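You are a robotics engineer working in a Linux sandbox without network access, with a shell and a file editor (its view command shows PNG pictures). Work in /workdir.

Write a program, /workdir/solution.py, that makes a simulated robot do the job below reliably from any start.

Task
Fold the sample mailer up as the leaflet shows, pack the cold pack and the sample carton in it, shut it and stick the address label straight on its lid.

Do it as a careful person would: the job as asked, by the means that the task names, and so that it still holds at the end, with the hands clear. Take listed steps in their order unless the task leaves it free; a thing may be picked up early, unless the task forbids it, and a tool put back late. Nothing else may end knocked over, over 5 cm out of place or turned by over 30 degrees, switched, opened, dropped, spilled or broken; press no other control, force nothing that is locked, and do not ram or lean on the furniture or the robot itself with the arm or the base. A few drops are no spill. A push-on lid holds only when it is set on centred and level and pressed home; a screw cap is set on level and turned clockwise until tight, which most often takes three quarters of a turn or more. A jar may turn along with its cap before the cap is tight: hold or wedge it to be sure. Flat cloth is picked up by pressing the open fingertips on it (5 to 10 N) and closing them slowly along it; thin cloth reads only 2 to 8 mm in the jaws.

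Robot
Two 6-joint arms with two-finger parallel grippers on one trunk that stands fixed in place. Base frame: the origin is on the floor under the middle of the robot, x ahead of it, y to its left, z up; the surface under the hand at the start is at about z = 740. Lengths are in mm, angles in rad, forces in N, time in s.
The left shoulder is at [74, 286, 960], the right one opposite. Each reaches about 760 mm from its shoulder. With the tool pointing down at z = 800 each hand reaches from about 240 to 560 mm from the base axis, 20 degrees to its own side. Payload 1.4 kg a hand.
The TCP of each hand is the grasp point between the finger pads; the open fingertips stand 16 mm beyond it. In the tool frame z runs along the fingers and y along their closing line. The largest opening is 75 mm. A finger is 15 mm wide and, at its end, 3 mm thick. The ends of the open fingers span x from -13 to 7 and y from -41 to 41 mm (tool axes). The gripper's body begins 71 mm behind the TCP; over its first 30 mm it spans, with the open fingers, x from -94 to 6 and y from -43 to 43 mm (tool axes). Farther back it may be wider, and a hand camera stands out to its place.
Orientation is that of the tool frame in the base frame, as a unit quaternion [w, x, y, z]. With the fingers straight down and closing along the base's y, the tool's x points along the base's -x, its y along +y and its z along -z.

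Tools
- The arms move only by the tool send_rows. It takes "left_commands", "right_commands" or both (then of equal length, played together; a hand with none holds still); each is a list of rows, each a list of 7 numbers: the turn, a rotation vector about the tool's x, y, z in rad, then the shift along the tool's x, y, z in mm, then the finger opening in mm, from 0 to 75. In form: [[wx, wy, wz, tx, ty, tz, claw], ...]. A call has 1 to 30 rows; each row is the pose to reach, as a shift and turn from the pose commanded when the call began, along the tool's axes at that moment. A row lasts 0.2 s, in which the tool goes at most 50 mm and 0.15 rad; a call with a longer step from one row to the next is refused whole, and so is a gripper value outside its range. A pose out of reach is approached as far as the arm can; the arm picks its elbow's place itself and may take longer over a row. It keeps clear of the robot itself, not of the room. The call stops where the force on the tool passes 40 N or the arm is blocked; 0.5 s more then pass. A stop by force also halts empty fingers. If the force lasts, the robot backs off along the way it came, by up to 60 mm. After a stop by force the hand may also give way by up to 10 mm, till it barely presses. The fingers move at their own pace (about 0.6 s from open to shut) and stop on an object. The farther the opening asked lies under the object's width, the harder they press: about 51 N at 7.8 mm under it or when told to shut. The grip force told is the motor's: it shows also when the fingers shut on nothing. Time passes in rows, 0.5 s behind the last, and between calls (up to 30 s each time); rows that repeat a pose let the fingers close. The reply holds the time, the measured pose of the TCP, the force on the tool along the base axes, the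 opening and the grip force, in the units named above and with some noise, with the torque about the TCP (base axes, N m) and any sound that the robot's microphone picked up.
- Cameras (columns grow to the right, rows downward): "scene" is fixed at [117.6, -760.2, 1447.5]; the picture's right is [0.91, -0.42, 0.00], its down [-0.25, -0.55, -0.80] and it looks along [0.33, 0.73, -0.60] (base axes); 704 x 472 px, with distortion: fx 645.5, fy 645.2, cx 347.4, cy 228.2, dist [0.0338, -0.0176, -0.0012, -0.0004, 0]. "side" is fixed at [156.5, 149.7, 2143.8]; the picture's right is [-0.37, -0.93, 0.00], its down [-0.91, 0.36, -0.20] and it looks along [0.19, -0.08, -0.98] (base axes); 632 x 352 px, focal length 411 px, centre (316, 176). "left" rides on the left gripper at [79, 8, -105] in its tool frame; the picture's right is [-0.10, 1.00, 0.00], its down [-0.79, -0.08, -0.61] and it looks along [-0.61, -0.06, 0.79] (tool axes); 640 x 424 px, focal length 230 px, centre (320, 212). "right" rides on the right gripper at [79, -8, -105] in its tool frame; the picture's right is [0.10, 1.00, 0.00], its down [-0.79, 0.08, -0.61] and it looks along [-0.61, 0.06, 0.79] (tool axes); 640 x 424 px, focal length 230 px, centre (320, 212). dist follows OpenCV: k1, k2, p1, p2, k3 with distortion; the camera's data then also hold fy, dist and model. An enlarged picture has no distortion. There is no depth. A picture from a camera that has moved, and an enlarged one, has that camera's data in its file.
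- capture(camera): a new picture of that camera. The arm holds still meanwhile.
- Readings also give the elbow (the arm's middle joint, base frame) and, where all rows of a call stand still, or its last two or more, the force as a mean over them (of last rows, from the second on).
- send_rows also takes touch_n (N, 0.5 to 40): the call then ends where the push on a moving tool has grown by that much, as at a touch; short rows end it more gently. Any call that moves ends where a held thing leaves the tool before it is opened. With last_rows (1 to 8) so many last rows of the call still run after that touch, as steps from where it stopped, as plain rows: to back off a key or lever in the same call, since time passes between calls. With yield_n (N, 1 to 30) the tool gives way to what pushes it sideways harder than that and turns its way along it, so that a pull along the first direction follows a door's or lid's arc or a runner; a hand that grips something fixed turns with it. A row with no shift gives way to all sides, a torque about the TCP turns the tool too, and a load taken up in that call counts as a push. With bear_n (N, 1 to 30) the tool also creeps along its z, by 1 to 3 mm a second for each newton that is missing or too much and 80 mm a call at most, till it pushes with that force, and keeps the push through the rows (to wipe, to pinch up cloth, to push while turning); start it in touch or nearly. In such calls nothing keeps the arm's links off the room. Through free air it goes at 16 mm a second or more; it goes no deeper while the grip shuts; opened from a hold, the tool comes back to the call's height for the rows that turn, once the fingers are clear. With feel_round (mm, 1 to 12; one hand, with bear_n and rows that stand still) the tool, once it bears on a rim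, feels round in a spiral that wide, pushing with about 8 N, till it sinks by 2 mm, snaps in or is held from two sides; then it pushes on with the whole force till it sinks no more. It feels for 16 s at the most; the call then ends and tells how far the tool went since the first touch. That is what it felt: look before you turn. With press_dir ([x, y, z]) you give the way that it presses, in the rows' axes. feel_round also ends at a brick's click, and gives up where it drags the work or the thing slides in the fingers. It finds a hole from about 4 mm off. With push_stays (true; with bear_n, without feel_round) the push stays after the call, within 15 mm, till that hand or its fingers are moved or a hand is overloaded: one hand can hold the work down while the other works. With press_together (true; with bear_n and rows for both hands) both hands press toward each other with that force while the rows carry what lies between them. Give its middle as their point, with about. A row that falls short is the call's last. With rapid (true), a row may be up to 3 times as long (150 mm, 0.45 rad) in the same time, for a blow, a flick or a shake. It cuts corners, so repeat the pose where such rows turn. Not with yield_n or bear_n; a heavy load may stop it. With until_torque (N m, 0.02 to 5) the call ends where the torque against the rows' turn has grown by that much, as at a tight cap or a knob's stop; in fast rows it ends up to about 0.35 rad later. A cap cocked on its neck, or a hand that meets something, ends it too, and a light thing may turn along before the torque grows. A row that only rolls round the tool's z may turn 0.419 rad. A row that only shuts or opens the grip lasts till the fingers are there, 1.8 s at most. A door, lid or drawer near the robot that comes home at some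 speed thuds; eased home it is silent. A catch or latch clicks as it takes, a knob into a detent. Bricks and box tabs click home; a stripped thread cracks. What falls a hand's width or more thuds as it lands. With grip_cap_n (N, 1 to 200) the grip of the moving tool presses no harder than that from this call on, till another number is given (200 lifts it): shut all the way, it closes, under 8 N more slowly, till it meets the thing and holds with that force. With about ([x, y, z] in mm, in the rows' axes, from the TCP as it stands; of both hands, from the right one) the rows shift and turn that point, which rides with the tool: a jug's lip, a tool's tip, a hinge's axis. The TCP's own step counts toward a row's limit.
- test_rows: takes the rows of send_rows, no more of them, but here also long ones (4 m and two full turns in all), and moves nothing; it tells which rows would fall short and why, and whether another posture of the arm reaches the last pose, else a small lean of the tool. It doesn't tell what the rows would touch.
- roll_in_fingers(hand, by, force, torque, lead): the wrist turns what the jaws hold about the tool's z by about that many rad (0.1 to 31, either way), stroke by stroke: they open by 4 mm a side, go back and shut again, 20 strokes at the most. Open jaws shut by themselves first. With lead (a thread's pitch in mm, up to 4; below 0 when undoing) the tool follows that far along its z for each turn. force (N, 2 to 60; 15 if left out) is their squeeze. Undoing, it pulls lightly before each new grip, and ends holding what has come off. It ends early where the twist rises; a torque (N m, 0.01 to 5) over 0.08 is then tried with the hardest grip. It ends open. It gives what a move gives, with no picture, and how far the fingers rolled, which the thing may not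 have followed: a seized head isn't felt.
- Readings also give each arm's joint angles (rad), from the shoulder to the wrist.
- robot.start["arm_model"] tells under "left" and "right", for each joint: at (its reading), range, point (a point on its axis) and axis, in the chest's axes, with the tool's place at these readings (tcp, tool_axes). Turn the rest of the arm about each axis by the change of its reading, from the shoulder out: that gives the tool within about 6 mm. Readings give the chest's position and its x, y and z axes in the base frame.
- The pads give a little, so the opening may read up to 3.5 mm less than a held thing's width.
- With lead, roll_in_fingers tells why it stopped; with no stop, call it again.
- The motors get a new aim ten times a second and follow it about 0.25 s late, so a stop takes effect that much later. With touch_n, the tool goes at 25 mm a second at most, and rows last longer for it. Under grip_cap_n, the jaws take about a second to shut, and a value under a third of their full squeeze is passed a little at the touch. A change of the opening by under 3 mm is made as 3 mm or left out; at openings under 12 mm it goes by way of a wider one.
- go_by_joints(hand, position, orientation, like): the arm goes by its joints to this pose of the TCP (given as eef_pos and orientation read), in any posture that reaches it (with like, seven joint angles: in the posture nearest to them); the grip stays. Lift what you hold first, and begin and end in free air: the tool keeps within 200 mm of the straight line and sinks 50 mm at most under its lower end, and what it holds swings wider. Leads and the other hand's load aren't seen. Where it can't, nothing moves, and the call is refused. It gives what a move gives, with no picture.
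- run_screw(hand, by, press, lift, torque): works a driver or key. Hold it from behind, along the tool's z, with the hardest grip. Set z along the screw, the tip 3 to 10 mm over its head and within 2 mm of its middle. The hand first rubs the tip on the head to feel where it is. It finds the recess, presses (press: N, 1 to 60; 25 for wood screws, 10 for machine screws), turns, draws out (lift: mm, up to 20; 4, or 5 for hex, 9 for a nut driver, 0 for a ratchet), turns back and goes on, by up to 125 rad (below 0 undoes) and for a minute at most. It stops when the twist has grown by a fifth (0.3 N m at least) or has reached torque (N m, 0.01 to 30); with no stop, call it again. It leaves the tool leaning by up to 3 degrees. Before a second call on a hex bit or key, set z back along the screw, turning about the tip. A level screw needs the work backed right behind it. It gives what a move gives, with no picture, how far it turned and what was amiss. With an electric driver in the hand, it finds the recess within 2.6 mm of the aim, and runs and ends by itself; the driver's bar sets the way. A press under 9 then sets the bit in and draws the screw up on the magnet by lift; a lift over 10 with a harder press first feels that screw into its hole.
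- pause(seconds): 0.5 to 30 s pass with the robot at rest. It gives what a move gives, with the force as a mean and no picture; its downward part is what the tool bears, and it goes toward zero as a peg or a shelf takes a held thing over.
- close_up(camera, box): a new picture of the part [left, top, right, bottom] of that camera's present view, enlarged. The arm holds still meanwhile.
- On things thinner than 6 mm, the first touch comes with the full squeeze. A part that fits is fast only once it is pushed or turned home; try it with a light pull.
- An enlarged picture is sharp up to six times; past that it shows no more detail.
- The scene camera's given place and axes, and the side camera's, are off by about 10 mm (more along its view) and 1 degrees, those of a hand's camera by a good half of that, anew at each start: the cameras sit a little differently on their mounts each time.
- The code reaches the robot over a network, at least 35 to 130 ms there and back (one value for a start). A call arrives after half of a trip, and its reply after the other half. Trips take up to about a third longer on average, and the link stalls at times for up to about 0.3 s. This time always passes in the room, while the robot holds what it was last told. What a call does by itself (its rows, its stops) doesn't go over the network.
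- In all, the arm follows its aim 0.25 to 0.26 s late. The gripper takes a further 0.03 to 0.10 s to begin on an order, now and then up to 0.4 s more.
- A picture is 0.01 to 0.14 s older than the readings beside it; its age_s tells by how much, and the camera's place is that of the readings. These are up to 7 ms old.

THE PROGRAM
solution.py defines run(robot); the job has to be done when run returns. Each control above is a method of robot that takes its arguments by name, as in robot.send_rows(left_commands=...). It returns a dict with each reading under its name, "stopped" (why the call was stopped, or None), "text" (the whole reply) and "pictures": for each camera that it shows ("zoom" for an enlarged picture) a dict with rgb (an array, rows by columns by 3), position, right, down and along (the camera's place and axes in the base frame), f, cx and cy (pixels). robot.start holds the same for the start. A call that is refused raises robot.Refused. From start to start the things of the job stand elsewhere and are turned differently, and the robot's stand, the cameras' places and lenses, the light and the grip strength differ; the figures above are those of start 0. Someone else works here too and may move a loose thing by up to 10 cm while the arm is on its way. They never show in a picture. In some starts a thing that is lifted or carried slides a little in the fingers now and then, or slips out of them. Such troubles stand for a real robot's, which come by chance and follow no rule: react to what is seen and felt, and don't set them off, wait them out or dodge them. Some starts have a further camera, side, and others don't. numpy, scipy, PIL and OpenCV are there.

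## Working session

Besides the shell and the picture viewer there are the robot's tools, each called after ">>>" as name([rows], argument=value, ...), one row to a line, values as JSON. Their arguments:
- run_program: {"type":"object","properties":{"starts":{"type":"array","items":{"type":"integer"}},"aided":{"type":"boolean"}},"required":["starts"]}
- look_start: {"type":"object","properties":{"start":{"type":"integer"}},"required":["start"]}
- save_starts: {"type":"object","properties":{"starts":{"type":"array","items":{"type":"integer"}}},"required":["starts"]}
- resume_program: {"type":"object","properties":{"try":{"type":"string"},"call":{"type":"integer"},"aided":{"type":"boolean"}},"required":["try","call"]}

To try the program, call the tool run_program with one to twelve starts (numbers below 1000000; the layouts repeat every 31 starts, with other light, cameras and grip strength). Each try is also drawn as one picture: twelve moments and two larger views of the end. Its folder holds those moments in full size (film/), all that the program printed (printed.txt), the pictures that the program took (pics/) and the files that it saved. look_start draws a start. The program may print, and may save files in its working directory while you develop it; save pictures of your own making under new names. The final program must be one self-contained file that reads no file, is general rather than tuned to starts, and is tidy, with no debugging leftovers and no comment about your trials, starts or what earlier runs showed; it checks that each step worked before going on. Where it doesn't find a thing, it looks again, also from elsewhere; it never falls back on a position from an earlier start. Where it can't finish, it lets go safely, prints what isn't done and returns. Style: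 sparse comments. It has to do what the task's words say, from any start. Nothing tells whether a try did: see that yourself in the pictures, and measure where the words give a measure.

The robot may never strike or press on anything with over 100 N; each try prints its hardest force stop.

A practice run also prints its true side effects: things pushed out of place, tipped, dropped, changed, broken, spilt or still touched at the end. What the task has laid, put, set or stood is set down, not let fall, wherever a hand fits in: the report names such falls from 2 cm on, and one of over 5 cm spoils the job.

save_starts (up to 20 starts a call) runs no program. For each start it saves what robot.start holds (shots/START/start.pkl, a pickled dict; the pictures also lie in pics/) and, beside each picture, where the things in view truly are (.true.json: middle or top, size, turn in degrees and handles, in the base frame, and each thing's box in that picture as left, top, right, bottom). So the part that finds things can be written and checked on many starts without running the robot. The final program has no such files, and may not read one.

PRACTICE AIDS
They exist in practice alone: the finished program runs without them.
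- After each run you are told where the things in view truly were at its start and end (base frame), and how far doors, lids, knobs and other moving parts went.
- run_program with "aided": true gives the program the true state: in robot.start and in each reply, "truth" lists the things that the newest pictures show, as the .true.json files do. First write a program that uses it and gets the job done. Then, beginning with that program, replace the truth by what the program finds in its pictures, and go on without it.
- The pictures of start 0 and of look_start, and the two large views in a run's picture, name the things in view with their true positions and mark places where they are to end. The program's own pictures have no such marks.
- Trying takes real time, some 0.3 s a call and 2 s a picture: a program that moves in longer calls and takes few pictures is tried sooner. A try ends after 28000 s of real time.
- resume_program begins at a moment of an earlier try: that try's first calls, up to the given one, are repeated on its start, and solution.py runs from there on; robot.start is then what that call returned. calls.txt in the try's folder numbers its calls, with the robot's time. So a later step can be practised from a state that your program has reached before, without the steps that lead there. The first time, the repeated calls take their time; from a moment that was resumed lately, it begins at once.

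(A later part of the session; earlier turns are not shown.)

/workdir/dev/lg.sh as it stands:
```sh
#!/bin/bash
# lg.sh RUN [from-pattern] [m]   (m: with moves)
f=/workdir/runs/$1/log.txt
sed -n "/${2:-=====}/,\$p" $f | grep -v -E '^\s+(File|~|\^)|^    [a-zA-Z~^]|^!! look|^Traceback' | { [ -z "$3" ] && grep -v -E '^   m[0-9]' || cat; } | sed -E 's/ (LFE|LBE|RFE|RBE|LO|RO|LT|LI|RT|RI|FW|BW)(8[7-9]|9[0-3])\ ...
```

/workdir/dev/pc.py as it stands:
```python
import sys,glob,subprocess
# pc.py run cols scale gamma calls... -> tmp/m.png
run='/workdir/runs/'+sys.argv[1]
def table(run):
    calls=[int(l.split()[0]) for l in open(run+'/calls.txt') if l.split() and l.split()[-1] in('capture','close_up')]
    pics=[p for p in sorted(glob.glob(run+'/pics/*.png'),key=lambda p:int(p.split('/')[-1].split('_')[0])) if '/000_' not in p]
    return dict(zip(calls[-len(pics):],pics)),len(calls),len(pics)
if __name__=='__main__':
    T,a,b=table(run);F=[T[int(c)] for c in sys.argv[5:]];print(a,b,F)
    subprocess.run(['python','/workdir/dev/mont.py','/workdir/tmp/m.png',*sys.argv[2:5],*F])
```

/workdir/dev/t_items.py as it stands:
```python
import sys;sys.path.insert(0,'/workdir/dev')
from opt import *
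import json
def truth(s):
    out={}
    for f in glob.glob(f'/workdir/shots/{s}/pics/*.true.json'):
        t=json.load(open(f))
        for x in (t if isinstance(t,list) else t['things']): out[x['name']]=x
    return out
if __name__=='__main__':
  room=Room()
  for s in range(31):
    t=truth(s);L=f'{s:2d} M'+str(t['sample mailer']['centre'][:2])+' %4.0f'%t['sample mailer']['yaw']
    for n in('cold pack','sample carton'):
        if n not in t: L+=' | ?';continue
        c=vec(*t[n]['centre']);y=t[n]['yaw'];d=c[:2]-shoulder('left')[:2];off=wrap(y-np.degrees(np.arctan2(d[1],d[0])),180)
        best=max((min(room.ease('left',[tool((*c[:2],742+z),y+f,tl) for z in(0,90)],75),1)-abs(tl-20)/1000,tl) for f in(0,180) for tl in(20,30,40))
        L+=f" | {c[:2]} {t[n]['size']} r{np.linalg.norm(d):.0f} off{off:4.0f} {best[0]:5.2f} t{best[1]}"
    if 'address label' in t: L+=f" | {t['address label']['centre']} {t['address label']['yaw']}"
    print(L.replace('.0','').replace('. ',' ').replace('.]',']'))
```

View /workdir/tmp/m1.png

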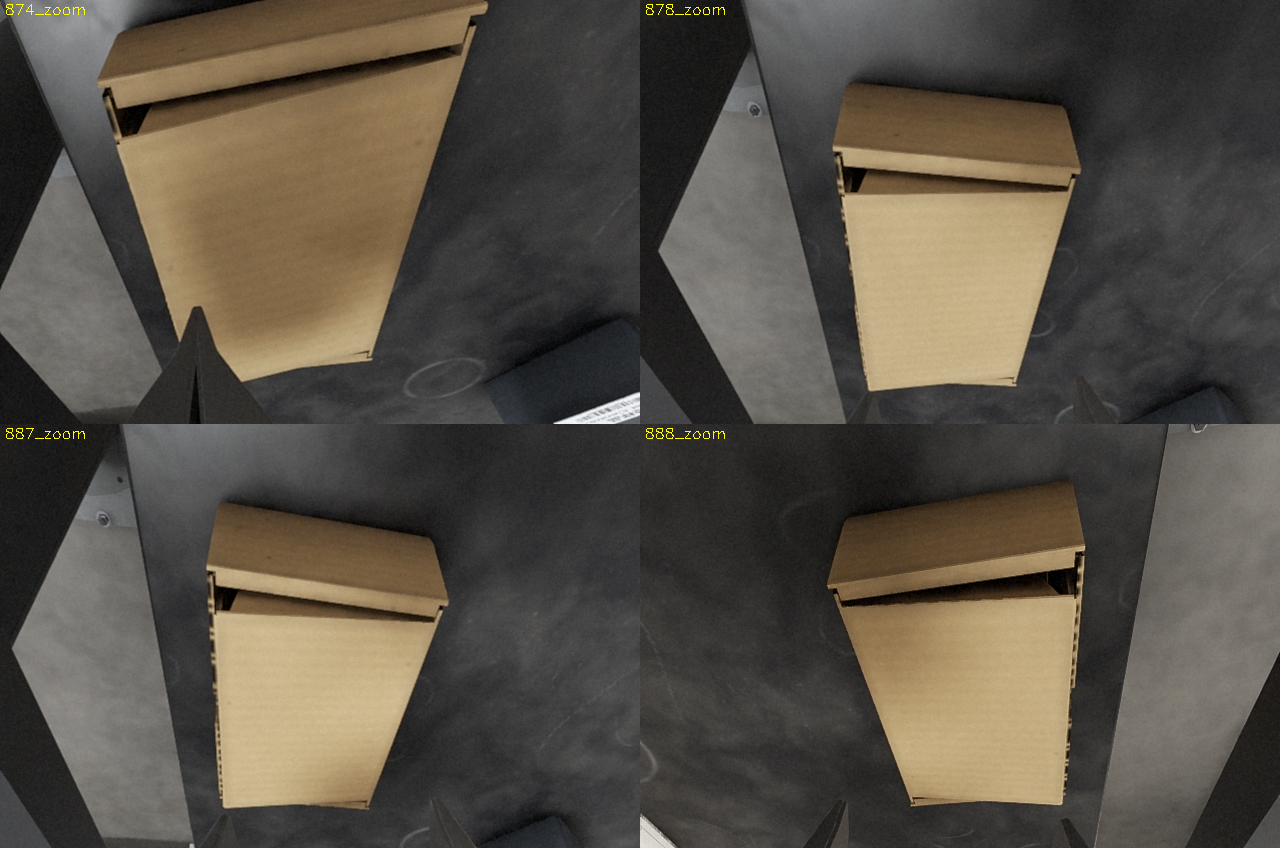

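View /workdir/tmp/m.png

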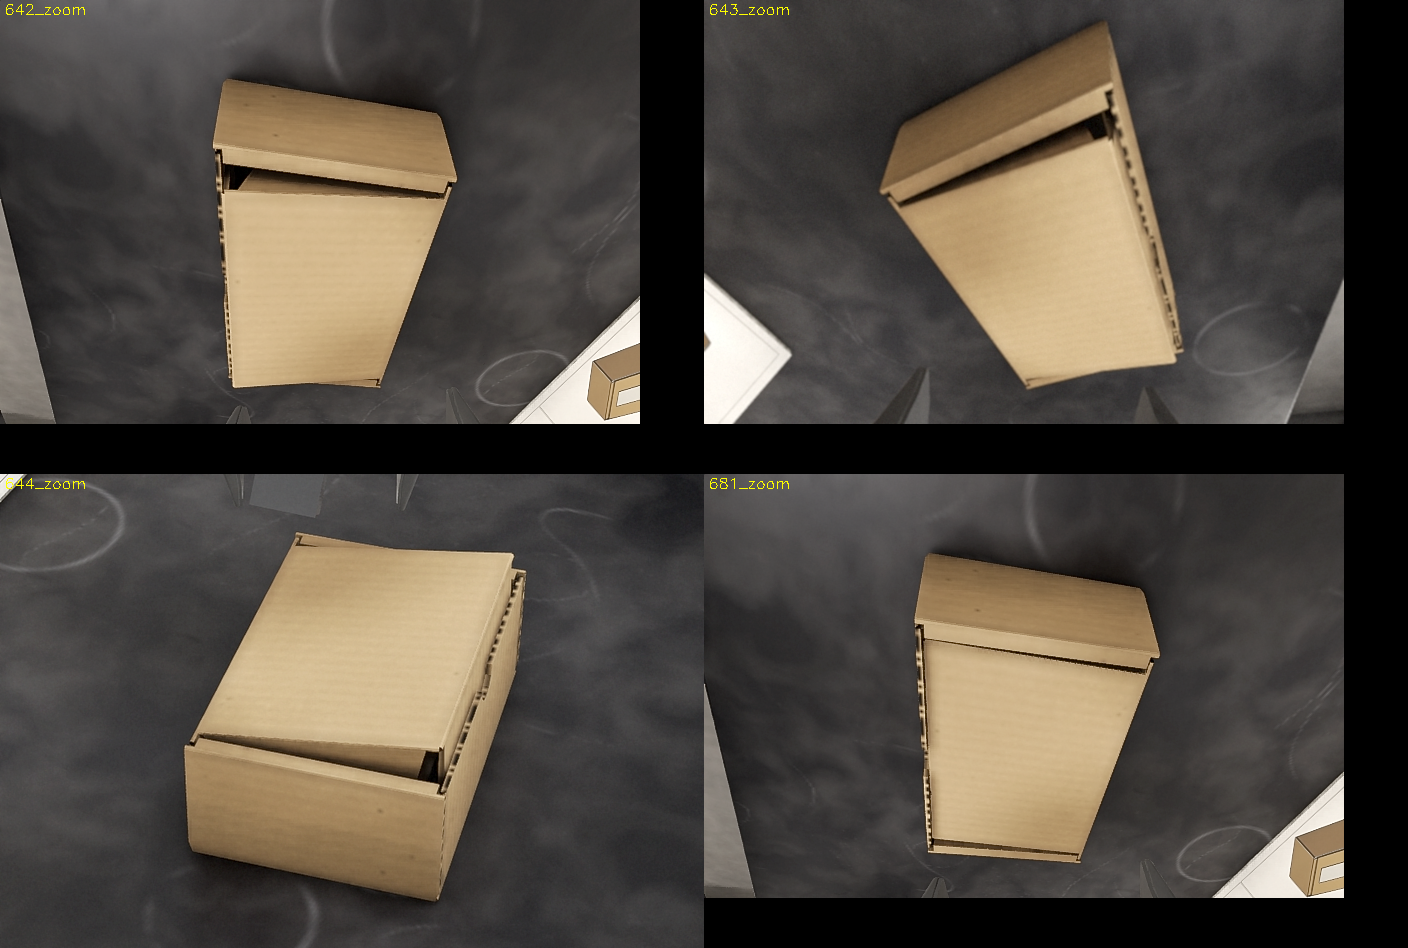

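```bash
cd /workdir && dev/lg.sh 094_start20 '===== 9' m | sed -E 's/ dq.*//' | cut -c1-220 | head -90; grep CK runs/094_start20/log.txt; tail -3 runs/094_start20/calls.txt; grep -o ' [0-9.]*s$' runs/094_start20/log.txt | head -80 | tr -d '\n'
```

```text
===== 9 sticking the label on
> turn_mailer 629
 m630 turn_mailer l [-381 -90 200] lag [0 0 1] F [0 0 0] g59
 m631 turn_mailer r [-62 -82 90] lag [3 -1 0] F [0 0 0] g0
 look 635 lies_still share 0.81 moved (-0.8 -0.5 -0.0) err (-0.7 -0.7 -0.2) | LID92 TK88 LW103 RW102 | off RW-12 LW-13
 m636 turn_mailer r [-62 -82 35] lag [0 0 -1] F [0 0 0] g0
 m637 turn_mailer r [-62 -82 90] lag [-1 -4 -1] F [0 0 0] g0
 m638 lookout l [-101 -7 215] lag [1 -2 2] F [0 0 0] g59
 m639 lookout r [-121 -50 200] lag [-1 0 0] F [0 0 0] g60
 look 643 turn_mailer share 0.87 moved (6.9 3.7 -4.9) err (-0.9 -0.5 -0.1) | LID92 LW103 RW102 | off RW-12 LW-14
 gaps 59.4 60.3
> turn_mailer 643
 m644 turn_mailer l [-389 -49 200] lag [0 0 0] F [0 0 0] g59
 m645 turn_mailer r [-62 -82 90] lag [3 1 2] F [0 0 0] g0
 look 649 lies_still share 0.80 moved (-0.8 -0.5 -0.1) err (-1.7 -0.9 -0.2) | LID92 TK88 LW103 RW102 | off RW-12 LW-14
 m650 turn_mailer r [-62 -82 35] lag [0 -1 -2] F [0 0 0] g0
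 m651 turn_mailer r [-62 -82 90] lag [1 -3 -3] F [0 0 0] g0
 m652 lookout l [-101 -7 215] lag [-1 0 3] F [0 0 0] g59
 m653 lookout r [-99 -79 200] lag [2 -3 -1] F [0 0 0] g60
 look 657 turn_mailer share 0.84 moved (4.9 2.8 -1.7) err (-0.5 -0.6 0.0) | LID91 LW103 RW102 | off LW-14 RW-12
 gaps 59.4 59.5
> lay_label 657
 m658 find l [-391 -20 200] lag [0 0 1] F [0 0 0] g59
 m659 find r [-346 -360 186] lag [-1 -1 -1] F [0 0 0] g60
 sight 660 find address label (310 -341 -54.0) true (314 -340 -53.8) z816 tilt 0
> peel_label 660 right 70 45
 m661 peel_label r [-377 -377 106] lag [1 2 2] F [0 0 0] g40
 m662 peel_label r [-358 -349 76] lag [1 1 1] F [0 0 0] g40
 m664 settle 2 [0.5 1.4 0.8] [0.1 -0.9 -0.1]
!! stop in peel_label<lay_label stopped in row 9 (right hand): the held thing left the tool; the commanded pose is now the measured one
 m667 peel_label r [-358 -349 76] lag [0 9 1] F [0 0 0] g0
 label 668 [367.2 -249.8 76. ] -53.9 tilt 2
 m669 peel_label r [-360 -367 126] lag [-2 1 2] F [0 0 0] g0
 label 670 [367.2 -249.8 76. ] -53.9 tilt 2
 gaps 59.4 0.0
 m672 lay_label r [-15 -4 113] lag [-3 5 2] F [0 0 0] g0
 look 676 lies_still share 0.84 moved (0.4 0.2 -0.2) err (0.0 -0.4 -0.2) | LID91 TK88 LW103 RW102 | off RW-12 LW-14
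 m677 lay_label r [-15 -4 95] lag [1 0 0] F [0 0 0] g0
 m679 lookout l [-101 -7 215] lag [-2 0 0] F [0 0 0] g59
 sight 680 label_seen address label none true (397 -304 -114.8) z816 tilt 2
 m681 lookout l [-135 56 200] lag [0 1 2] F [0 0 0] g59
 sight 682 label_seen address label none true (397 -304 -114.8) z816 tilt 2
 m683 lay_label r [-15 -4 133] lag [1 -1 -1] F [0 0 0] g40
 label 684 [367.2 -249.8 76. ] -53.9 tilt 2
!! failed lay_label gaps 59.4 40.0 LID92 TK90 LFE82 LBE81 LI94 LW89 RFE84 RI96 RW90
> lay_label 684
 m685 find l [-391 -20 200] lag [-1 2 1] F [0 0 0] g59
 m686 find r [-345 -362 186] lag [-1 0 1] F [0 0 0] g60
 sight 687 find address label none true (397 -304 -114.8) z816 tilt 2
 m688 find r [-289 -418 186] lag [-1 -2 -2] F [0 0 0] g60
 sight 689 find address label none true (397 -304 -114.8) z816 tilt 2
 m690 find r [-382 -315 186] lag [-1 -1 1] F [0 0 0] g60
 sight 691 find address label (393 -305 65.6) true (397 -304 -114.8) z816 tilt 2
 m692 find r [-347 -291 186] lag [1 -2 -1] F [0 0 0] g60
 sight 693 find address label (393 -305 65.2) true (397 -304 -114.8) z816 tilt 2
> peel_label 693 left 50 15
 m694 peel_label r [-431 -476 200] lag [-2 2 2] F [0 0 0] g60
 m695 peel_label l [317 -253 85] lag [-3 -8 -18] F [0 0 0] g40
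 m696 peel_label l [361 -257 76] lag [-4 -8 -34] F [0 0 0] g40
 m699 settle 3 [-9.4 -0.1 -34.1] [-9.8 -0.1 -33.1]
 m700 peel_label l [361 -257 76] lag [-5 -5 -12] F [0 0 0] g1
 label 701 [379.6 -254.3 76. ] -57.9 tilt 2
 m702 peel_label l [346 -267 126] lag [0 3 -3] F [0 0 0] g0
 label 703 [379.6 -254.3 76. ] -57.9 tilt 2
 gaps 0.0 60.0
 m704 lay_label l [15 -4 113] lag [3 2 3] F [0 0 0] g0
 look 707 lies_still le sc si share 0.90 moved (1.2 0.3 0.1) err (0.9 -0.4 0.0) | LID91 TK88 LW103 RW102 | off RW-12 LW-14
 m708 lay_label l [15 -4 95] lag [-1 -2 -1] F [0 0 0] g0
 m709 lookout r [-99 -79 200] lag [-2 -1 1] F [0 0 0] g60
 sight 710 label_seen address label none true (399 -317 -118.8) z816 tilt 2
 lambda postures: distances(np.array([body(hand, q, points) for q in postures]), solids))
<run_path>.Trouble: the right hand does not reach [544. 94. 955.]

 snap end 711 (0.4 0.7 0.0) LID91 TK88 LW103 RW102
 m712 withdraw l [-391 -20 200] lag [0 0 0] F [0 0 0] g75
 m713 withdraw r [-431 -476 200] lag [0 0 0] F [0 0 0] g75
ENDED in 9 sticking the label on: Trouble('the right hand does not reach [544. 94. 955.]')
CK 1 call 48 pics 23 75s
CK 2 call 48 pics 23 89s
CK 3 call 136 pics 39 201s
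CK 4 call 246 pics 78 519s
CK 5 call 336 pics 106 959s
CK 6 call 448 pics 145 1371s
CK 7 call 506 pics 165 1466s
CK 8 call 553 pics 189 1632s
CK 9 call 629 pics 211 1805s
711 1334.1 s close_up
712 1340.3 s send_rows
713 1345.5 s send_rows
 75s 89s 201s 0.2s 0.2s 0.7s 0.8s 1.3s 3.2s 1.4s 2.9s 1.1s 1.3s 519s 1.4s 1.9s 1.9s 1.4s 1.5s 2.3s 2.1s 959s 2.2s 1.9s 1.3s 0.2s 0.7s 0.2s 0.8s 0.2s 0.2s 2.0s 1371s 0.2s 0.2s 0.2s 0.2s 1466s 0.3s 0.8s 1.5s 0.2s 0.2s 2.9s 1632s 0.2s 0.2s 1.0s 0.2s 0.2s 0.9s 1805s 0.2s 0.2s 0.2s 0.2s 0.2s 0.2s
```

```bash
cd /workdir && cat src/f_way.py src/f_room.py
```

```text
# ---------------------------------------------------------------- ways through free air

def solid(T, low, high):
    """A box between two corners in the frame T: the inverse of its middle's pose, and its half sizes."""
    low, high = vec(*low), vec(*high)
    return inv(T @ shift(*(low + high) / 2)), abs(high - low) / 2


BEAM = solid(np.eye(4), (-75, -436, 805), (170, 436, 865))
TRUNK = [(BEAM[0], BEAM[1] + 11)] + [solid(shift(*shoulder(hand)), (-62, -62, -100), (62, 62, 50)) for hand in HANDS]
TABLETOP = solid(np.eye(4), (0, -900, 600), (1200, 900, TABLE))


def mailer_solids(M, angles):
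    return [solid(M @ frame(name, angles), (*outline.min(0), 0), (*outline.max(0), CARD)) for name, (*_, outline) in PANELS.items()]


def body(hand, q, points):
    """Points of the tip frame, and some on the wrist and forearm, in the base frame."""
    frames = links(hand, q)[0]
    wrist = [(x, y, z) for x in (230, 325) for y in (-38, 38) for z in (220, 290, 360)]
    forearm = [(x, y, z) for x in range(50, 250, 45) for y in (-35, 35) for z in (290, 360)]
    return np.vstack([tf(frames[-1] @ pose(DOWN, (221, 0, 67.7)), points), tf(frames[3], wrist), tf(frames[2], forearm)])


def distances(points, solids):
    """For each cloud of points, its least distance from the boxes, negative inside."""
    least = np.full(points.shape[:-2], np.inf)
    for F, half in solids:
        d = abs(tf(F, points)) - half
        least = np.minimum(least, (np.linalg.norm(np.maximum(d, 0), axis=-1) + np.minimum(d.max(-1), 0)).min(-1))
    return least


def ease(hand, poses, solids, points):
    """1 where the joints, the arm and these points of the hand have ample room in all poses, under 0 where they have none."""
    joints = (min(margin(hand, T) for T in poses) - 0.05) / 0.3
    if joints < 0:
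        return joints
    return min(1, joints, distances(np.array([body(hand, inverse(hand, T), points) for T in poses]), solids).min() / 25)


def cheapest_way(hand, A, B, vias, clearance):
    """The postures on the best way from A over the vias to B, and what its tight spots cost."""
    nodes = np.array([posture(hand, A), posture(hand, B)] + [inverse(hand, T) for T in vias if margin(hand, T) > 0.08])
    room = clearance(nodes)
    kept = np.r_[0, 1, 2 + np.flatnonzero(room[2:] > min(20, room[:2].min() + 5))]
    nodes, room = nodes[kept], np.minimum(room[kept], 28)
    tips = np.array([forward(hand, q)[:3, 3] for q in nodes])
    length = np.maximum(np.linalg.norm(tips - tips[:, None], axis=-1), 250 * abs(nodes - nodes[:, None]).max(-1)) + 30
    tight = np.full(length.shape, np.nan)

    def tightness(i, j):
        count = int(length[i, j] / 18) + 2
        for s in np.linspace(0, 1, count)[count // 2 % 4::4], np.linspace(0, 1, count):
            wanted = np.minimum(28, 0.15 * length[i, j] * np.minimum(s, 1 - s) + np.where(s < 0.5, room[i], room[j]) - 3)
            total = 3 * count * np.mean(np.maximum(0, wanted - clearance(nodes[i] + np.outer(s, nodes[j] - nodes[i]))) ** 2)
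            if total > 4000:
                break
        return total

    while True:
        before = dijkstra(length + np.nan_to_num(tight), indices=0, return_predecessors=True)[1]
        way = [1]
        while way[0] != 0:
            way.insert(0, before[way[0]])
        fresh = [(i, j) for i, j in zip(way, way[1:]) if np.isnan(tight[i, j])]
        if not fresh:
            return nodes[way[1:]], tight[way[:-1], way[1:]].sum()
        i, j = fresh[0]
        tight[i, j] = tight[j, i] = tightness(i, j)


def plan_way(hand, A, B, solids, gap, load=None):
    """Poses to swing through from A to B that leave room to the solids, B the last."""
    points = hull(gap) if load is None else np.vstack([hull(gap), load])
    rng, nodes = np.random.default_rng(1), []
    near = [park(hand)] + [shift(dx, 0, dz) @ backed(T, back) for T in (A, B) for dx, dz, back in (
        (0, 0, 40), (0, 0, 90), (0, 40, 0), (0, 100, 0), (0, 180, 0), (-70, 40, 0), (0, 60, 60))]
    for count, spread in ((60, 80), (90, 120)):
        vias = [shift(*rng.normal((-20, 60 * SIDE[hand], 70), spread)) @ between(A, B, rng.uniform()) for _ in range(count)]
        nodes, tight = cheapest_way(hand, A, B, near + vias + [forward(hand, q) for q in nodes[:-1]],
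                                    lambda postures: distances(np.array([body(hand, q, points) for q in postures]), solids))
        if tight < 500:
            break
    return [forward(hand, q) for q in nodes]


# ---------------------------------------------------------------- the room

class Block:
    """An upright box on the table: its pose, its half sizes, its height."""

    def __init__(self, place, half, height):
        self.place, self.half, self.height = place, vec(*half), height

    def beside(self, P):
        """Level distances of points from it, negative inside."""
        d = abs((P[..., :2] - self.place[:2, 3]) @ self.place[:2, :2]) - self.half
        return np.linalg.norm(np.maximum(d, 0), axis=-1) + np.minimum(d.max(-1), 0)

    def solid(self):
        return solid(self.place, (*-self.half, -100), (*self.half, self.height))


class Room:
    """What the hands and the blank have to keep clear of."""

    def __init__(self):
        self.blocks = {"feeder": Block(flat(500, -340, 0), (270, 280), 80), "leaflet": Block(flat(800, 0, 0), (160, 500), 260)}
        self.edge, self.overhang, self.under = flat(250, 0, 0), [], None

    def inland(self, P):
        return (P - self.edge[:2, 3]) @ self.edge[:2, 0]

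    def solids(self, but=None):
        return TRUNK + self.overhang + [block.solid() for name, block in self.blocks.items() if name != but]


# ---------------------------------------------------------------- pushing the flat blank

CENTRE, SPREAD = vec(0, 58), 150.0
# Seats for a fingertip in the outline: the place, the open side, how far off it a push may point.
SEATS = [((0, -117), -90, 55), ((0, 298), 90, 10)] + [
    ((s * x, y), 90 + s * (side - 90), cone) for s in (-1, 1) for (x, y), side, cone in (
        ((147, -66), -45, 55), ((147, 66), 45, 55), ((103, 126), 20, 80), ((80, 238), 35, 45), ((200, -60), -90, 10),
        ((200, 60), 90, 10), ((226, 0), 0, 10), ((79, 262), 0, 10), ((138, 192), 0, 10), ((70, -127), -90, 10))]
RIM = edge_points([OUTLINE], 22, 4)[0]


def carried(states, points):
    """Points of the blank for states (x, y, yaw in rad)."""
    c, s = np.cos(states[..., 2:]), np.sin(states[..., 2:])
    return np.stack([states[..., :1] + c * points[..., 0] - s * points[..., 1],
                     states[..., 1:2] + s * points[..., 0] + c * points[..., 1]], -1)


def strokes():
    """Every push: its seat, the seat's open side, and the blank's path in its own frame."""
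    seats, sides, paths = [], [], []
    for point, side, cone in SEATS:
        for off in np.linspace(-cone, cone, 3 + 2 * int(cone / 20)):
            f, r = rz(side + 180 + off)[:2, 0], np.subtract(point, CENTRE)
            w = (r[0] * f[1] - r[1] * f[0]) / SPREAD ** 2 + 1e-7
            pole = CENTRE + vec(-f[1], f[0]) / w
            speed = abs(w) * np.linalg.norm(point - pole)
            for length in (10, 20, 35, 60, 100, 160, 240)[:7 if cone > 10 else 5]:
                a = np.linspace(0, 1, 7) * length * w / speed
                turned = carried(np.c_[0 * a, 0 * a, a], pole[None])[:, 0]
                seats.append(point), sides.append(rz(side)[:2, 0]), paths.append(np.c_[pole - turned, a])
    return np.array(seats, float), np.array(sides), np.array(paths)


def plan_strokes(room, M, goal, depth=5, width=30):
    """First strokes of the best ways found to push the blank from M to goal, the best one first."""
    seats, sides, paths = strokes()
    target = vec(*tf(goal, (*CENTRE, 0))[:2], np.radians(yaw_of(goal)))

    def crowding(states):
        rim = carried(states, RIM)
        total = np.maximum(0, 55 - room.inland(carried(states, CENTRE[None])[..., 0, :])) / 10
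        for block in room.blocks.values():
            total = total + np.maximum(0, 14 - block.beside(rim).min(-1)) / (10 if block.height > 40 else 25)
        return total

    def remainder(states):
        away = np.linalg.norm(carried(states, CENTRE[None])[..., 0, :] - target[:2], axis=-1)
        off = np.hypot(away, 150 * wrap(states[..., 2] - target[2], 2 * np.pi))
        return off / 60 + 1.5 * np.clip((off - 6) / 10, 0, 1)

    states, spent, first = vec(*M[:2, 3], np.radians(yaw_of(M)))[None], np.zeros(1), None
    least = np.full(len(paths), np.inf)
    for _ in range(depth):
        ways = np.concatenate([carried(states[:, None], paths[None, ..., :2]), (states[:, None, None, 2] + paths[..., 2])[..., None]], -1)
        tips = np.concatenate([carried(ways[:, :, 0], (seats + 24 * sides)[None, :, None]),
                               carried(ways[:, :, ::2], seats[None, :, None, None])[..., 0, :]], 2)
        reach = np.min([np.maximum(abs(np.linalg.norm(tips - shoulder(h)[:2], axis=-1) - 380).max(-1), 110) for h in HANDS], 0)
        fit = (reach < 190) & (room.inland(tips).min(-1) > 14) & (tips[..., 0].min(-1) > 228)
        for block in room.blocks.values():
            fit &= block.beside(tips).min(-1) > (50 if block.height > 40 else 24)
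        node, stroke = np.nonzero(fit)
        ends = ways[node, stroke, -1]
        cost = spent[node] + 0.6 + (reach[node, stroke] - 110) / 200
        kept = np.argsort(cost + remainder(ends))[:25 * width]
        node, stroke, ends, cost = node[kept], stroke[kept], ends[kept], cost[kept]
        cost += np.maximum(0, crowding(ways[node, stroke, 2::2]).max(-1) - 0.9 * crowding(states)[node])
        origin = stroke if first is None else first[node]
        np.minimum.at(least, origin, cost + remainder(ends))
        order = np.argsort(cost + remainder(ends))
        cells = np.round(ends[order] / (25, 25, 0.15))
        kept = order[np.sort(np.unique(cells, axis=0, return_index=True)[1])[:width]]
        states, spent, first = ends[kept], cost[kept], origin[kept]
    return [(seats[k], sides[k], paths[k]) for k in np.argsort(least)[:12] if np.isfinite(least[k])]


def reaching(hand, point, roll):
    """A tip pose at a point near the table, leaning outward as far as its distance asks."""
    d = point[:2] - shoulder(hand)[:2]
    return tool(point, np.degrees(np.arctan2(d[1], d[0])), np.clip((np.linalg.norm(d) - 370) / 5, 0, 42), roll)


def stroke_poses(room, M, seat, side, path):
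    """The hand that suits a stroke best and its poses: above, down, seated, along. None if neither can."""
    points = [(*(seat + 24 * side), 70), (*(seat + 24 * side), -1)] + [(*p, -1) for p in carried(path, seat[None])[:, 0]]
    options = []
    for hand in HANDS:
        for roll in range(-90, 91, 30):
            poses = [reaching(hand, p, roll) @ shift(3 * abs(roll) / 90, 0, 0) for p in tf(M, points)]
            if inverse(hand, poses[1]) is not None:
                options.append((ease(hand, poses, room.solids(), hull(0)) - abs(roll) / 900 - np.linalg.norm(poses[4][:3, 3] - shoulder(hand)) / 2000, hand, poses))
    return max((o for o in options if o[0] > -0.15), key=lambda o: o[0], default=(0, None, None))[1:]


def overlook(solids, hand, point, height=130):
    """A pose from which the hand's camera sees the point well, or None where there is no room for one."""
    d = point[:2] - shoulder(hand)[:2]
    options = [(-9, None)]
    for pitch in range(0, 46, 9):
        for turn in (0, -25, 25, -50, 50):
            T = tool((0, 0, 0), np.degrees(np.arctan2(d[1], d[0])) + turn, pitch)
            C = T @ camera_mount(hand)
            gaze = C[:3, 2] - 0.25 * C[:3, 1]
            T[:3, 3] = point + vec(0, 0, height) - (C[:3, 3] - gaze * (height + C[2, 3]) / gaze[2]) * (1, 1, 0)
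            if margin(hand, T) > 0.05 and distances(body(hand, inverse(hand, T), hull(60)), solids) > 25:
                options.append((ease(hand, [T], solids, hull(60)) - pitch / 150 - abs(turn) / 200, T))
    return best(options)[1]
```

```bash
cd /workdir && python dev/pc.py 094_start20 2 1.0 0.8 660 666 691 693 | tail -1; sed -n '655,672p' runs/094_start20/calls.txt; cat runs/094_start20/printed.txt | tail -20 | cut -c1-250; cat src/h_setup.py
```

```text
250 250 ['/workdir/runs/094_start20/pics/716_right.png', '/workdir/runs/094_start20/pics/722_scene.png', '/workdir/runs/094_start20/pics/747_right.png', '/workdir/runs/094_start20/pics/749_right.png']
655 1242.4 s close_up
656 1242.5 s close_up
657 1242.7 s close_up
658 1247.4 s send_rows
659 1252.4 s send_rows
660 1252.5 s capture
661 1256.1 s send_rows
662 1258.2 s send_rows
663 1259.2 s send_rows
664 1260.2 s send_rows
665 1263.9 s send_rows
666 1264.0 s capture
667 1264.8 s send_rows
668 1264.9 s close_up
669 1267.7 s send_rows
670 1267.8 s close_up
671 1268.7 s go_by_joints
672 1273.6 s send_rows
[397] stop in roll_side<roll_sides stopped in row 6 (right hand): the held thing left the tool; the commanded pose is now the measured one
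[591] failed shut_lid gaps 60.5 59.5 FW90 BW90 LID81 TK90 LFE81 LBE81 LO89 LT83 LI92 LW90 RFE84 RBE91 RO90 RT89 RI97 RW90
[665] stop in peel_label<lay_label stopped in row 9 (right hand): the held thing left the tool; the commanded pose is now the measured one
[684] failed lay_label gaps 59.4 40.0 FW91 BW89 LID92 TK90 LFE82 LBE81 LO89 LT93 LI94 LW89 RFE84 RBE91 RO90 RT90 RI96 RW90
ENDED in 9 sticking the label on: Trouble('the right hand does not reach [544.  94. 955.]') calls 713 pics 248 1933s


# ---------------------------------------------------------------- making ready

LABEL, GOODS = "address label", ("cold pack", "sample carton")


def calibrate(b, count):
    """Measures arms and cameras on the blank where it lies; tells whether it has lain still meanwhile."""
    b.survey.moved(b.M)
    b.survey.add_fixed()
    for hand in HANDS:
        b.survey.tour(hand, count, b.solids(hand))
        b.travel(hand, park(hand))
    b.survey.add_fixed()
    if not b.survey.solve():
        return False
    b.M = b.survey.blank()
    return True


def views_of_table(b):
    views = [b.rig.look(name) for name in b.rig.mounts]
    for hand in HANDS:
        b.travel(hand, aimed((300, 130 * SIDE[hand], 910), -75 * SIDE[hand], 10), 60)
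        views.append(b.rig.look(hand))
        b.travel(hand, park(hand))
    return views


@insisting("the flat mailer could not be found")
def find_mailer(b):
    b.M = search_blank(b.rig.lenses.values() if b.M is None else views_of_table(b))[1]
    return calibrate(b, 6)


def note(b, name, T):
    _, length, width, height = THINGS[name]
    place = flat(*T[:2, 3], wrap(yaw_of(T) + 90, 180) - 90)
    b.things[name] = raised(place, height)
    if name == LABEL:
        b.room.blocks["feeder"] = Block(place @ shift(0, 61, 0), (60, 59), height)
        b.room.overhang = [solid(b.things[name], (-47, -24, -3), (47, 22, 3))]
        b.room.under = solid(b.things[name], (-47, -24, -height), (47, 22, 0))
    else:
        b.room.blocks[name] = Block(place, (length / 2, width / 2), 2 * height)


def likely_places(b, hand, name, views):
    """Where to look for a thing: where it was last seen, round that, where other pictures show it, then all over."""
    if name in b.things:
        last = b.things[name][:2, 3]
        yield from (last + out * unit(last - shoulder(hand)[:2]) for out in (0, -80, 80))
        b.travel(hand, park(hand))
        views = [b.rig.look(camera) for camera in b.rig.mounts]
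    yield from (T[:2, 3] for T in (sighting(view, name) for view in views) if T is not None)
    yield from (vec(x, y * SIDE[hand]) for y in (330, 500, 160, 0) for x in (300, 450, 600))


def find(b, name, views=()):
    """Finds a loose thing and measures its pose from close by."""
    hand = "right" if name == LABEL else "left"
    for place in likely_places(b, hand, name, views):
        for _ in range(3):
            above = overlook(b.solids(hand), hand, vec(*place, TABLE + THINGS[name][3]), 110)
            if above is None:
                break
            b.travel(hand, above, 60)
            T = sighting(b.rig.look(hand), name)
            if T is None:
                break
            if np.linalg.norm(T[:2, 3] - place) < 45:
                return note(b, name, T)
            place = T[:2, 3]
    raise Trouble(f"the {name} could not be found")


def survey_room(b):
    for hand in HANDS:
        b.rig.jump(hand, park(hand))
    find_mailer(b)
    views = views_of_table(b)
    clear, edge = find_leaflet(views)
    if clear > 0.15:
        b.room.blocks["leaflet"] = Block(edge @ shift(150, 0, 0), (150, 240), 260)
    clear, edge = find_table_edge(views)
    if clear > 0.1:
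        b.room.edge = edge
    find(b, LABEL, views)
    b.travel("right", park("right"))
    for name in GOODS:
        find(b, name, views)


def rate_site(room, poses, mailer, M):
    """About 1 where the joints, the arms and the mailer all have ample room with the mailer at M, under 0 where not."""
    joints = (min(margin(hand, M @ T) for hand, T, _ in poses) - 0.05) / 0.25
    if joints < 0:
        return joints - 2
    arms = np.vstack([body(hand, inverse(hand, M @ T), hull(claw)) for hand, T, claw in poses])
    fixed = room.overhang + [block.solid() for name, block in room.blocks.items() if name not in GOODS]
    rates = np.minimum(1, [joints, distances(arms, fixed) / 28, distances(arms, TRUNK) / 25,
                           distances(mailer, fixed + [room.under]) / 18 + 0.2, room.inland(tf(M, (0, -85, 0))[:2]) / 20])
    return rates.min() + rates.mean() / 3 - abs(yaw_of(M) + 90) / 200


def slid(mailer, before, after):
    return np.vstack([tf(between(before, after, s), mailer) for s in (0.33, 0.67, 1)])


def note_swept(b):
    """Notes what hands and mailer will sweep over near the table."""
    swept = []
    for (poses, mailer), before, site in zip(b.stages, b.sites[:1] + b.sites, b.sites):
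        swept += [slid(mailer, before, site)] + [tf(site @ T, hull(claw)) for _, T, claw in poses]
    b.swept = np.vstack([points[points[:, 2] < TABLE + 32] for points in swept])


def best_site(rate):
    """The place that is rated highest, and its rating: a coarse search, then a climb from the best few."""
    grid = [flat(x, y, yaw) for x in range(350, 441, 30) for y in range(-60, 221, 40) for yaw in (-100, -90, -80)]
    tops = sorted(((rate(M), M) for M in grid), key=lambda option: -option[0])[:3]
    for size in (1, 1, 0.5, 0.5):
        steps = size * np.vstack([np.eye(3), -np.eye(3)]) * (15, 20, 6)
        tops = [best([(score, M)] + [(rate(P), P) for P in (flat(*(*M[:2, 3], yaw_of(M)) + step) for step in steps)]) for score, M in tops]
    return best(tops)


def choose_sites(b):
    """Finds the best place for each stage of the job."""
    b.stages = Rehearsal([raise_walls, fold_ears, roll_sides, reach_inside, fold_flaps, shut_lid]).stages

    def rate(k, before, M):
        return rate_site(b.room, b.stages[k][0], slid(b.stages[k][1], before, M), M) - apart(before, M)[0] / 1500

    b.sites = 2 * [best_site(lambda M: min(rate(0, M, M), rate(1, M, M)) + 0.2 * np.clip(rate(2, M, M), 0, 1))[1]]
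    for k in range(2, len(b.stages)):
        here = b.sites[-1]
        b.sites.append(best([(rate(k, here, here) + 0.1, here), best_site(lambda M: rate(k, here, M))])[1])
    note_swept(b)


GRIP = tool((3, 0, -6), 0, 29)


def grasp(b, T, solids):
    """How easy the better grasp of a thing at T is, and the thing's pose turned to suit it."""
    turned = [T @ pose(rz(flip)) for flip in (0, 180)]
    return best((ease("left", [P @ GRIP, raised(P @ GRIP, 60)], solids, hull(75, 24)), P) for P in turned)


def free_spot(b, name):
    """The best move of a thing, in a straight line over the table, to where it is out of the way and easy to grasp."""
    T, block = b.things[name], b.room.blocks[name]
    rim = np.pad(edge_points([rectangle(-1, 1, -1, 1) * block.half], 10)[0], ((0, 0), (0, 1)))
    others = [beside for key, beside in b.room.blocks.items() if key != name]
    blank, options = mailer_points(b.M, b.angles), []
    for x in range(280, 640, 20):
        for y in np.arange(max(520, *(b.things[good][1, 3] for good in GOODS)), 180, -20):
            move = shift(x - T[0, 3], y - T[1, 3], 0)
            way = [Block(between(block.place, move @ block.place, s), block.half, 0) for s in np.linspace(0.2, 1, 9)]
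            rims = np.array([tf(step.place, rim) for step in way])
            passing = min(*(beside.beside(rims).min() for beside in others), *(step.beside(blank).min() for step in way))
            room = min(beside.beside(rims[-1]).min() for beside in others)
            if b.room.inland(rims[-1, :, :2]).min() > 15:
                options.append((200 * min(0.6, grasp(b, move @ T, b.room.solids(name))[0]) + 6 * min(passing, 15) + 2 * min(room, 40)
                                + 5 * min(way[-1].beside(b.swept).min(), 30) - np.linalg.norm(move[:3, 3]) / 8, move))
    return best(options)[1]


def slide(b, name, move):
    """Slides a thing over the table with the fingertips on its top."""
    top = b.things[name][:3, 3] + THINGS[name][3] * UP
    poses = [reaching("left", top + s * move[:3, 3], 0) for s in np.linspace(0, 1, 5)]
    push = (0.35 * unit(move[:3, 3]) - UP) * (12 if name == "cold pack" else 6)
    b.travel("left", raised(poses[0], 45), 0)
    b.rig.follow("left", [to(raised(poses[0], 10), 15, hold=2)], free=True)
    b.rig.follow("left", [to(poses[0], 4), to(force=push * UP, hold=1), *[to(P, 8, push) for P in poses[1:]],
                          to(force=-2 * UP), to(), to(raised(poses[-1], 40), 15)])
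    note(b, name, move @ b.things[name])
    find(b, name)


def well_placed(b, name):
    return b.room.blocks[name].beside(b.swept).min() > 14 and grasp(b, b.things[name], b.room.solids(name))[0] > 0.25


def clear_goods(b):
    """Slides the goods out of the way of the folding, and to where the hand can take them."""
    for name in 3 * sorted(GOODS, key=lambda good: -b.things[good][1, 3]):
        if not well_placed(b, name):
            move = free_spot(b, name)
            if np.linalg.norm(move[:3, 3]) > 12:
                slide(b, name, move)


@insisting("the flat mailer was lost from sight")
def locate_blank(b, hand):
    above = overlook(b.solids(hand), hand, tf(b.M, (0, 30, 0)))
    b.travel(hand, park(hand) if above is None else above, 60)
    view = b.rig.look(hand)
    found = find_blank(view, b.M)
    b.M = levelled(view.pose @ found[0]) if found else search_blank(views_of_table(b))[1]
    return found is not None


def drag(b, hand, poses):
    """Draws the fingertip along the table, pulling as hard as that takes."""
    for A, B in zip(poses, poses[1:]):
        way = unit((B - A)[:3, 3])
        for _ in range(4):
            b.rig.follow(hand, [to(B, 9, b.pull * way - 2.5 * UP)])
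            b.pull = np.clip(b.pull + 0.8 * b.rig.shortfall(hand) @ way, 0.5, 8)
            if (B - b.rig.tip(hand))[:3, 3] @ way < (2 if B is poses[-1] else 8):
                break


def push_blank(b):
    """Makes the first stroke of the best way to the site."""
    for seat, side, path in plan_strokes(b.room, b.M, b.sites[1]):
        hand, poses = stroke_poses(b.room, b.M, seat, side, path)
        if hand:
            break
    else:
        raise Trouble("the flat mailer cannot be pushed into place")
    b.travel(other(hand), park(other(hand)))
    b.travel(hand, poses[0], 0)
    b.rig.follow(hand, [to(raised(poses[1], 14), 20), to(poses[1], 5)], free=True)
    b.M = b.M @ flat(*path[-1, :2], np.degrees(path[-1, 2]), 0)
    b.rig.follow(hand, [to(force=-3.5 * UP)])
    drag(b, hand, poses[1:])
    clear = shift(*8 * b.M[:3, :2] @ side) @ poses[-1]
    b.rig.follow(hand, [to(clear, 8), to(raised(clear, 60), 20)])
    locate_blank(b, hand)


def on_site(b, within):
    distance, turn = apart(b.M, b.sites[1])
    return distance < within and 160 * turn < within


def push_to_site(b):
    locate_blank(b, "left")
    for within in range(10, 40, 2):
        if not on_site(b, within):
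            push_blank(b)
    b.sites[0] = b.M


@insisting("the flat mailer does not come into place", 4)
def place_blank(b):
    clear_goods(b)
    push_to_site(b)
    if not on_site(b, 45):
        return False
    note_swept(b)
    for name in GOODS:
        find(b, name)
    clear_goods(b)
    b.travel("left", park("left"))
    return calibrate(b, 2) and on_site(b, 50)
```

View /workdir/tmp/m.png

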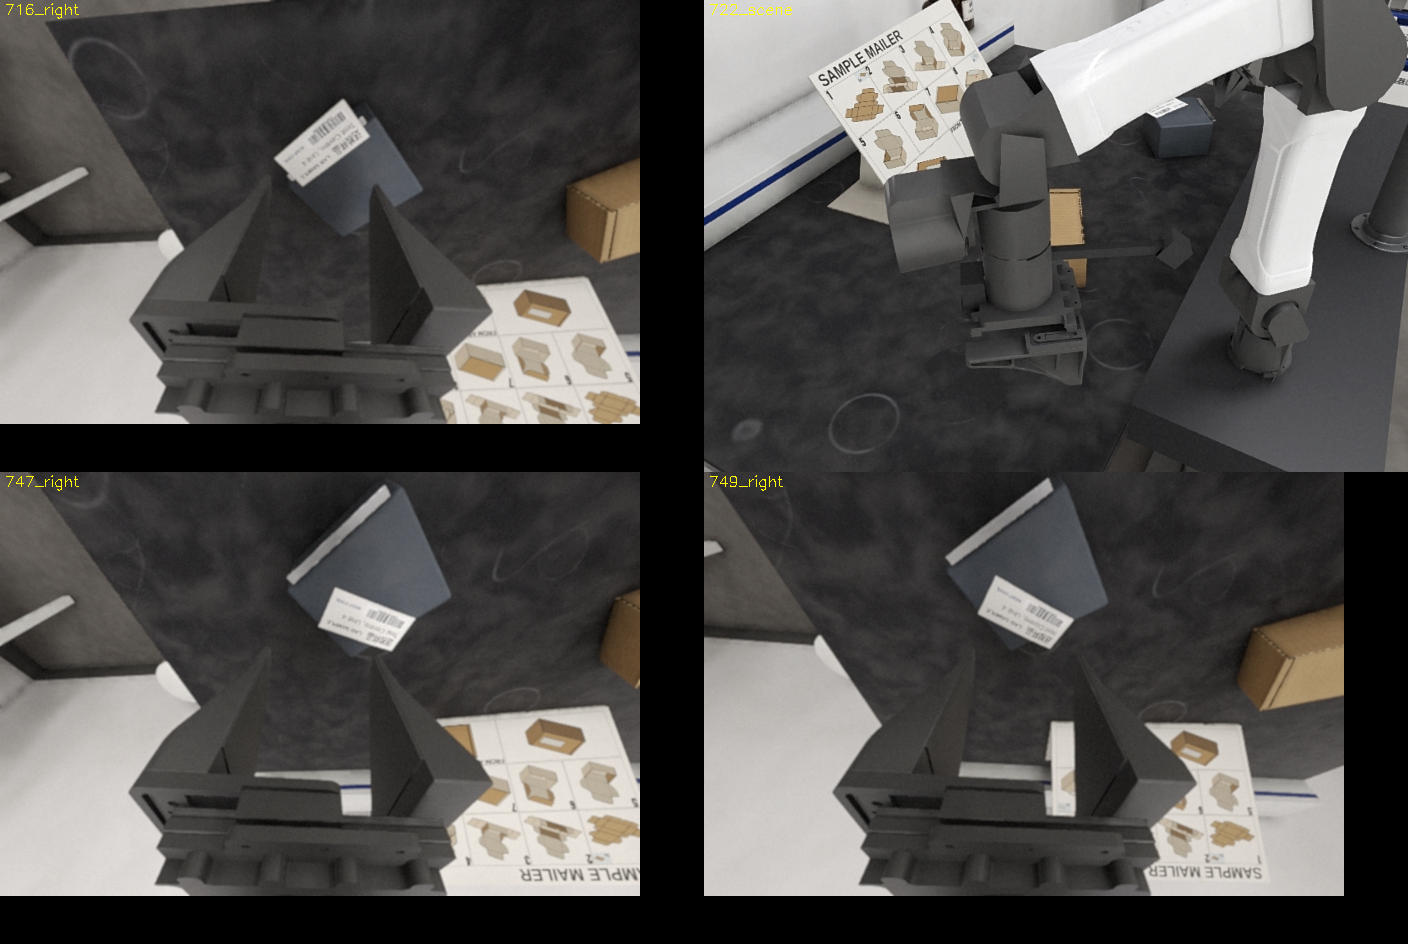

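```bash
cd /workdir && dev/lg.sh 092_start5 '===== 9' m | sed -E 's/ dq.*//' | cut -c1-220 | head -70; cat dev/t_lab.py; grep -l 'peel_label' runs/*/log.txt; for f in $(grep -l 'peel_label' runs/*/log.txt); do grep -A9 '> peel_label' $f | grep -E 'peel_label [0-9]|  label|stop' | cut -c1-150; done
```

```text
===== 9 sticking the label on
> turn_mailer 589
 m590 turn_mailer r [-549 -121 200] lag [1 1 1] F [0 0 0] g60
 m591 turn_mailer l [-125 -42 80] lag [2 0 1] F [0 0 0] g0
 look 594 lies_still le sc si share 0.83 moved (-0.3 -0.2 -0.0) err (-0.6 -0.1 -0.1) | LID92 TK88 LW103 RW102 | off LW-13
 m595 turn_mailer l [-108 -42 35] lag [1 -1 0] F [0 0 0] g0
 m596 turn_mailer l [-125 -42 100] lag [-2 -5 1] F [0 0 0] g0
 m597 lookout l [-101 -7 215] lag [1 -1 1] F [0 0 0] g60
 m598 lookout r [-101 -7 215] lag [-1 0 0] F [0 0 0] g60
 look 602 turn_mailer share 0.85 moved (37.0 1.6 -14.8) err (-0.5 -0.5 -0.2) | LID91 LW103 RW102 | off LW-13
 gaps 60.2 59.7
> turn_mailer 602
 m603 turn_mailer r [-493 -175 200] lag [-3 0 0] F [0 0 0] g60
 m604 turn_mailer l [-125 -42 80] lag [-1 -2 0] F [0 0 0] g0
 look 607 lies_still le sc si share 0.84 moved (-0.4 0.1 0.0) err (-0.8 -0.4 -0.2) | LID91 TK88 LW103 RW102 | off LW-13
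 m608 turn_mailer l [-108 -42 35] lag [1 1 1] F [0 0 0] g0
 m609 turn_mailer l [-125 -42 100] lag [-3 -4 -1] F [0 0 0] g0
 m610 lookout l [-101 -7 215] lag [-1 1 0] F [0 0 0] g60
 m611 lookout r [-91 -33 215] lag [-1 -1 -2] F [0 0 0] g60
 look 615 turn_mailer share 0.84 moved (39.2 1.6 -14.4) err (-0.3 -0.3 -0.3) | LID91 LW103 RW101 | off LW-13
 gaps 59.9 59.7
> lay_label 615
 m616 find l [-494 -48 200] lag [2 1 0] F [0 0 0] g60
 m617 find r [-204 61 186] lag [0 -2 0] F [0 0 0] g60
 sight 618 find address label (532 -176 -89.0) true (534 -176 -89.1) z816 tilt 0
> peel_label 618 110 30
 m619 peel_label r [-205 79 97] lag [0 -2 1] F [0 0 0] g40
 sight 623 peel_label address label none true (534 -176 -89.1) z816 tilt 0
 m624 peel_label r [-196 117 76] lag [2 -4 -2] F [0 0 0] g40
 m628 peel_label r [-196 117 76] lag [-2 4 3] F [0 0 0] g5
!! stop in peel_label<lay_label stopped in row 11 (right hand): the held thing left the tool; the commanded pose is now the measured one
 m631 peel_label r [-192 98 126] lag [2 -2 1] F [0 0 0] g0
 gaps 59.9 0.0
 m633 lay_label r [-15 -7 115] lag [2 1 4] F [0 0 0] g0
 look 636 lies_still ri sc si share 0.86 moved (-0.8 0.7 -0.0) err (-1.2 0.2 -0.1) | LID91 TK89 RW101
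 m637 lay_label r [-15 -7 95] lag [3 0 1] F [0 0 0] g0
 m642 lookout l [-101 -7 215] lag [-6 1 -2] F [0 0 0] g60
 sight 643 label_seen address label none true (529 -182 -86.1) z816 tilt 0
 m644 lookout l [-135 56 200] lag [0 2 2] F [0 0 0] g60
 sight 645 label_seen address label none true (529 -182 -86.1) z816 tilt 0
 m646 lay_label r [-15 -7 135] lag [-1 -5 -7] F [0 0 0] g40
!! failed lay_label gaps 59.9 40.0 LID87 TK88 LFE83 LBE84 LT85 LW90 RFE94 RBE84 RW90
> lay_label 646
 m647 find l [-494 -48 200] lag [0 0 0] F [0 0 0] g60
 m648 find r [-204 60 186] lag [-1 -2 0] F [0 0 0] g60
 sight 649 find address label (528 -182 -86.2) true (529 -182 -86.1) z816 tilt 0
> peel_label 649 110 30
 m650 peel_label r [-212 74 97] lag [-3 0 0] F [0 0 0] g40
 sight 653 peel_label address label (530 -182 -86.2) true (529 -182 -86.1) z816 tilt 0
 m654 peel_label r [-202 114 76] lag [1 -2 -3] F [0 0 0] g40
 m657 peel_label r [-202 114 76] lag [-1 2 3] F [0 0 0] g8
!! stop in peel_label<lay_label stopped in row 7 (right hand): the held thing left the tool; the commanded pose is now the measured one
 m660 peel_label r [-199 94 126] lag [0 0 0] F [0 0 0] g0
 gaps 59.9 0.0
 m662 lay_label r [-15 -7 115] lag [0 -1 -1] F [0 0 0] g0
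 look 665 lies_still ri sc si share 0.86 moved (-0.6 0.6 -0.0) err (-1.0 0.0 -0.1) | LID91 TK89 RW101
 m666 lay_label r [-15 -7 95] lag [2 1 2] F [0 0 0] g0
 m669 lookout l [-101 -7 215] lag [-4 0 0] F [0 0 0] g60
 sight 670 label_seen address label (376 -20 -79.1) true (376 -22 -79.1) z829 tilt 34
 m671 lay_label r [-16 -5 91] lag [-2 -1 -1] F [0 0 0] g0
 m674 lay_label r [-16 -5 84] lag [1 1 0] F [0 0 -1] g0
 m675 lay_label r [-16 -7 78] lag [3 2 6] F [0 0 -1] g12
 m676 lay_label l [15 12 106] lag [3 1 5] F [0 0 0] g44
 m677 lay_label l [15 12 74] lag [-3 -2 1] F [0 0 0] g44
 m681 lay_label l [15 12 66] lag [-3 -3 2] F [0 0 -8] g44
 m682 lay_label r [-16 -43 118] lag [-1 -3 -4] F [0 0 0] g12
 m683 lay_label l [15 12 106] lag [-1 3 2] F [0 0 0] g44
 m684 stick_label r [-428 -227 200] lag [-3 0 -1] F [0 0 0] g12
 m685 stick_label l [15 0 66] lag [-3 0 5] F [0 0 -8] g0
 m686 stick_label l [15 0 90] lag [-2 2 1] F [0 0 0] g0
import sys;sys.path.insert(0,'/workdir/dev');import time
from t_items import *
import pickle
for s in map(int,sys.argv[1:]):
    st=pickle.load(open(f'/workdir/shots/{s}/start.pkl','rb'));t=truth(s);b=Bench(type('R',(),{'start':st}))
    n=LABEL;note(b,n,flat(*t[n]['centre'][:2],t[n]['yaw']));b.angles=dict.fromkeys(CREASES,90.);b.M=flat(350,60,-90);b.room.blocks['leaflet']=Block(flat(850,0,0),(150,240),260)
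    b.approach=b.do=b.look=lambda *a,**k:None
    t0=time.time();turn_mailer(b);turn_mailer(b);p=plan_label(b,b.M);print(s,b.M[:2,3].round(),round(yaw_of(b.M)),'%.2f'%p[0],p[1:],'%.1fs'%(time.time()-t0))
runs/082_start16/log.txt
runs/092_start5/log.txt
runs/094_start20/log.txt
> peel_label 534 120 30
> peel_label 618 110 30
!! stop in peel_label<lay_label stopped in row 11 (right hand): the held thing left the tool; the commanded pose is now the measured one
> peel_label 649 110 30
!! stop in peel_label<lay_label stopped in row 7 (right hand): the held thing left the tool; the commanded pose is now the measured one
> peel_label 660 right 70 45
!! stop in peel_label<lay_label stopped in row 9 (right hand): the held thing left the tool; the commanded pose is now the measured one
  label 668 [ 367.2 -249.8   76. ] -53.9 tilt 2
  label 670 [ 367.2 -249.8   76. ] -53.9 tilt 2
> peel_label 693 left 50 15
  label 701 [ 379.6 -254.3   76. ] -57.9 tilt 2
  label 703 [ 379.6 -254.3   76. ] -57.9 tilt 2
```

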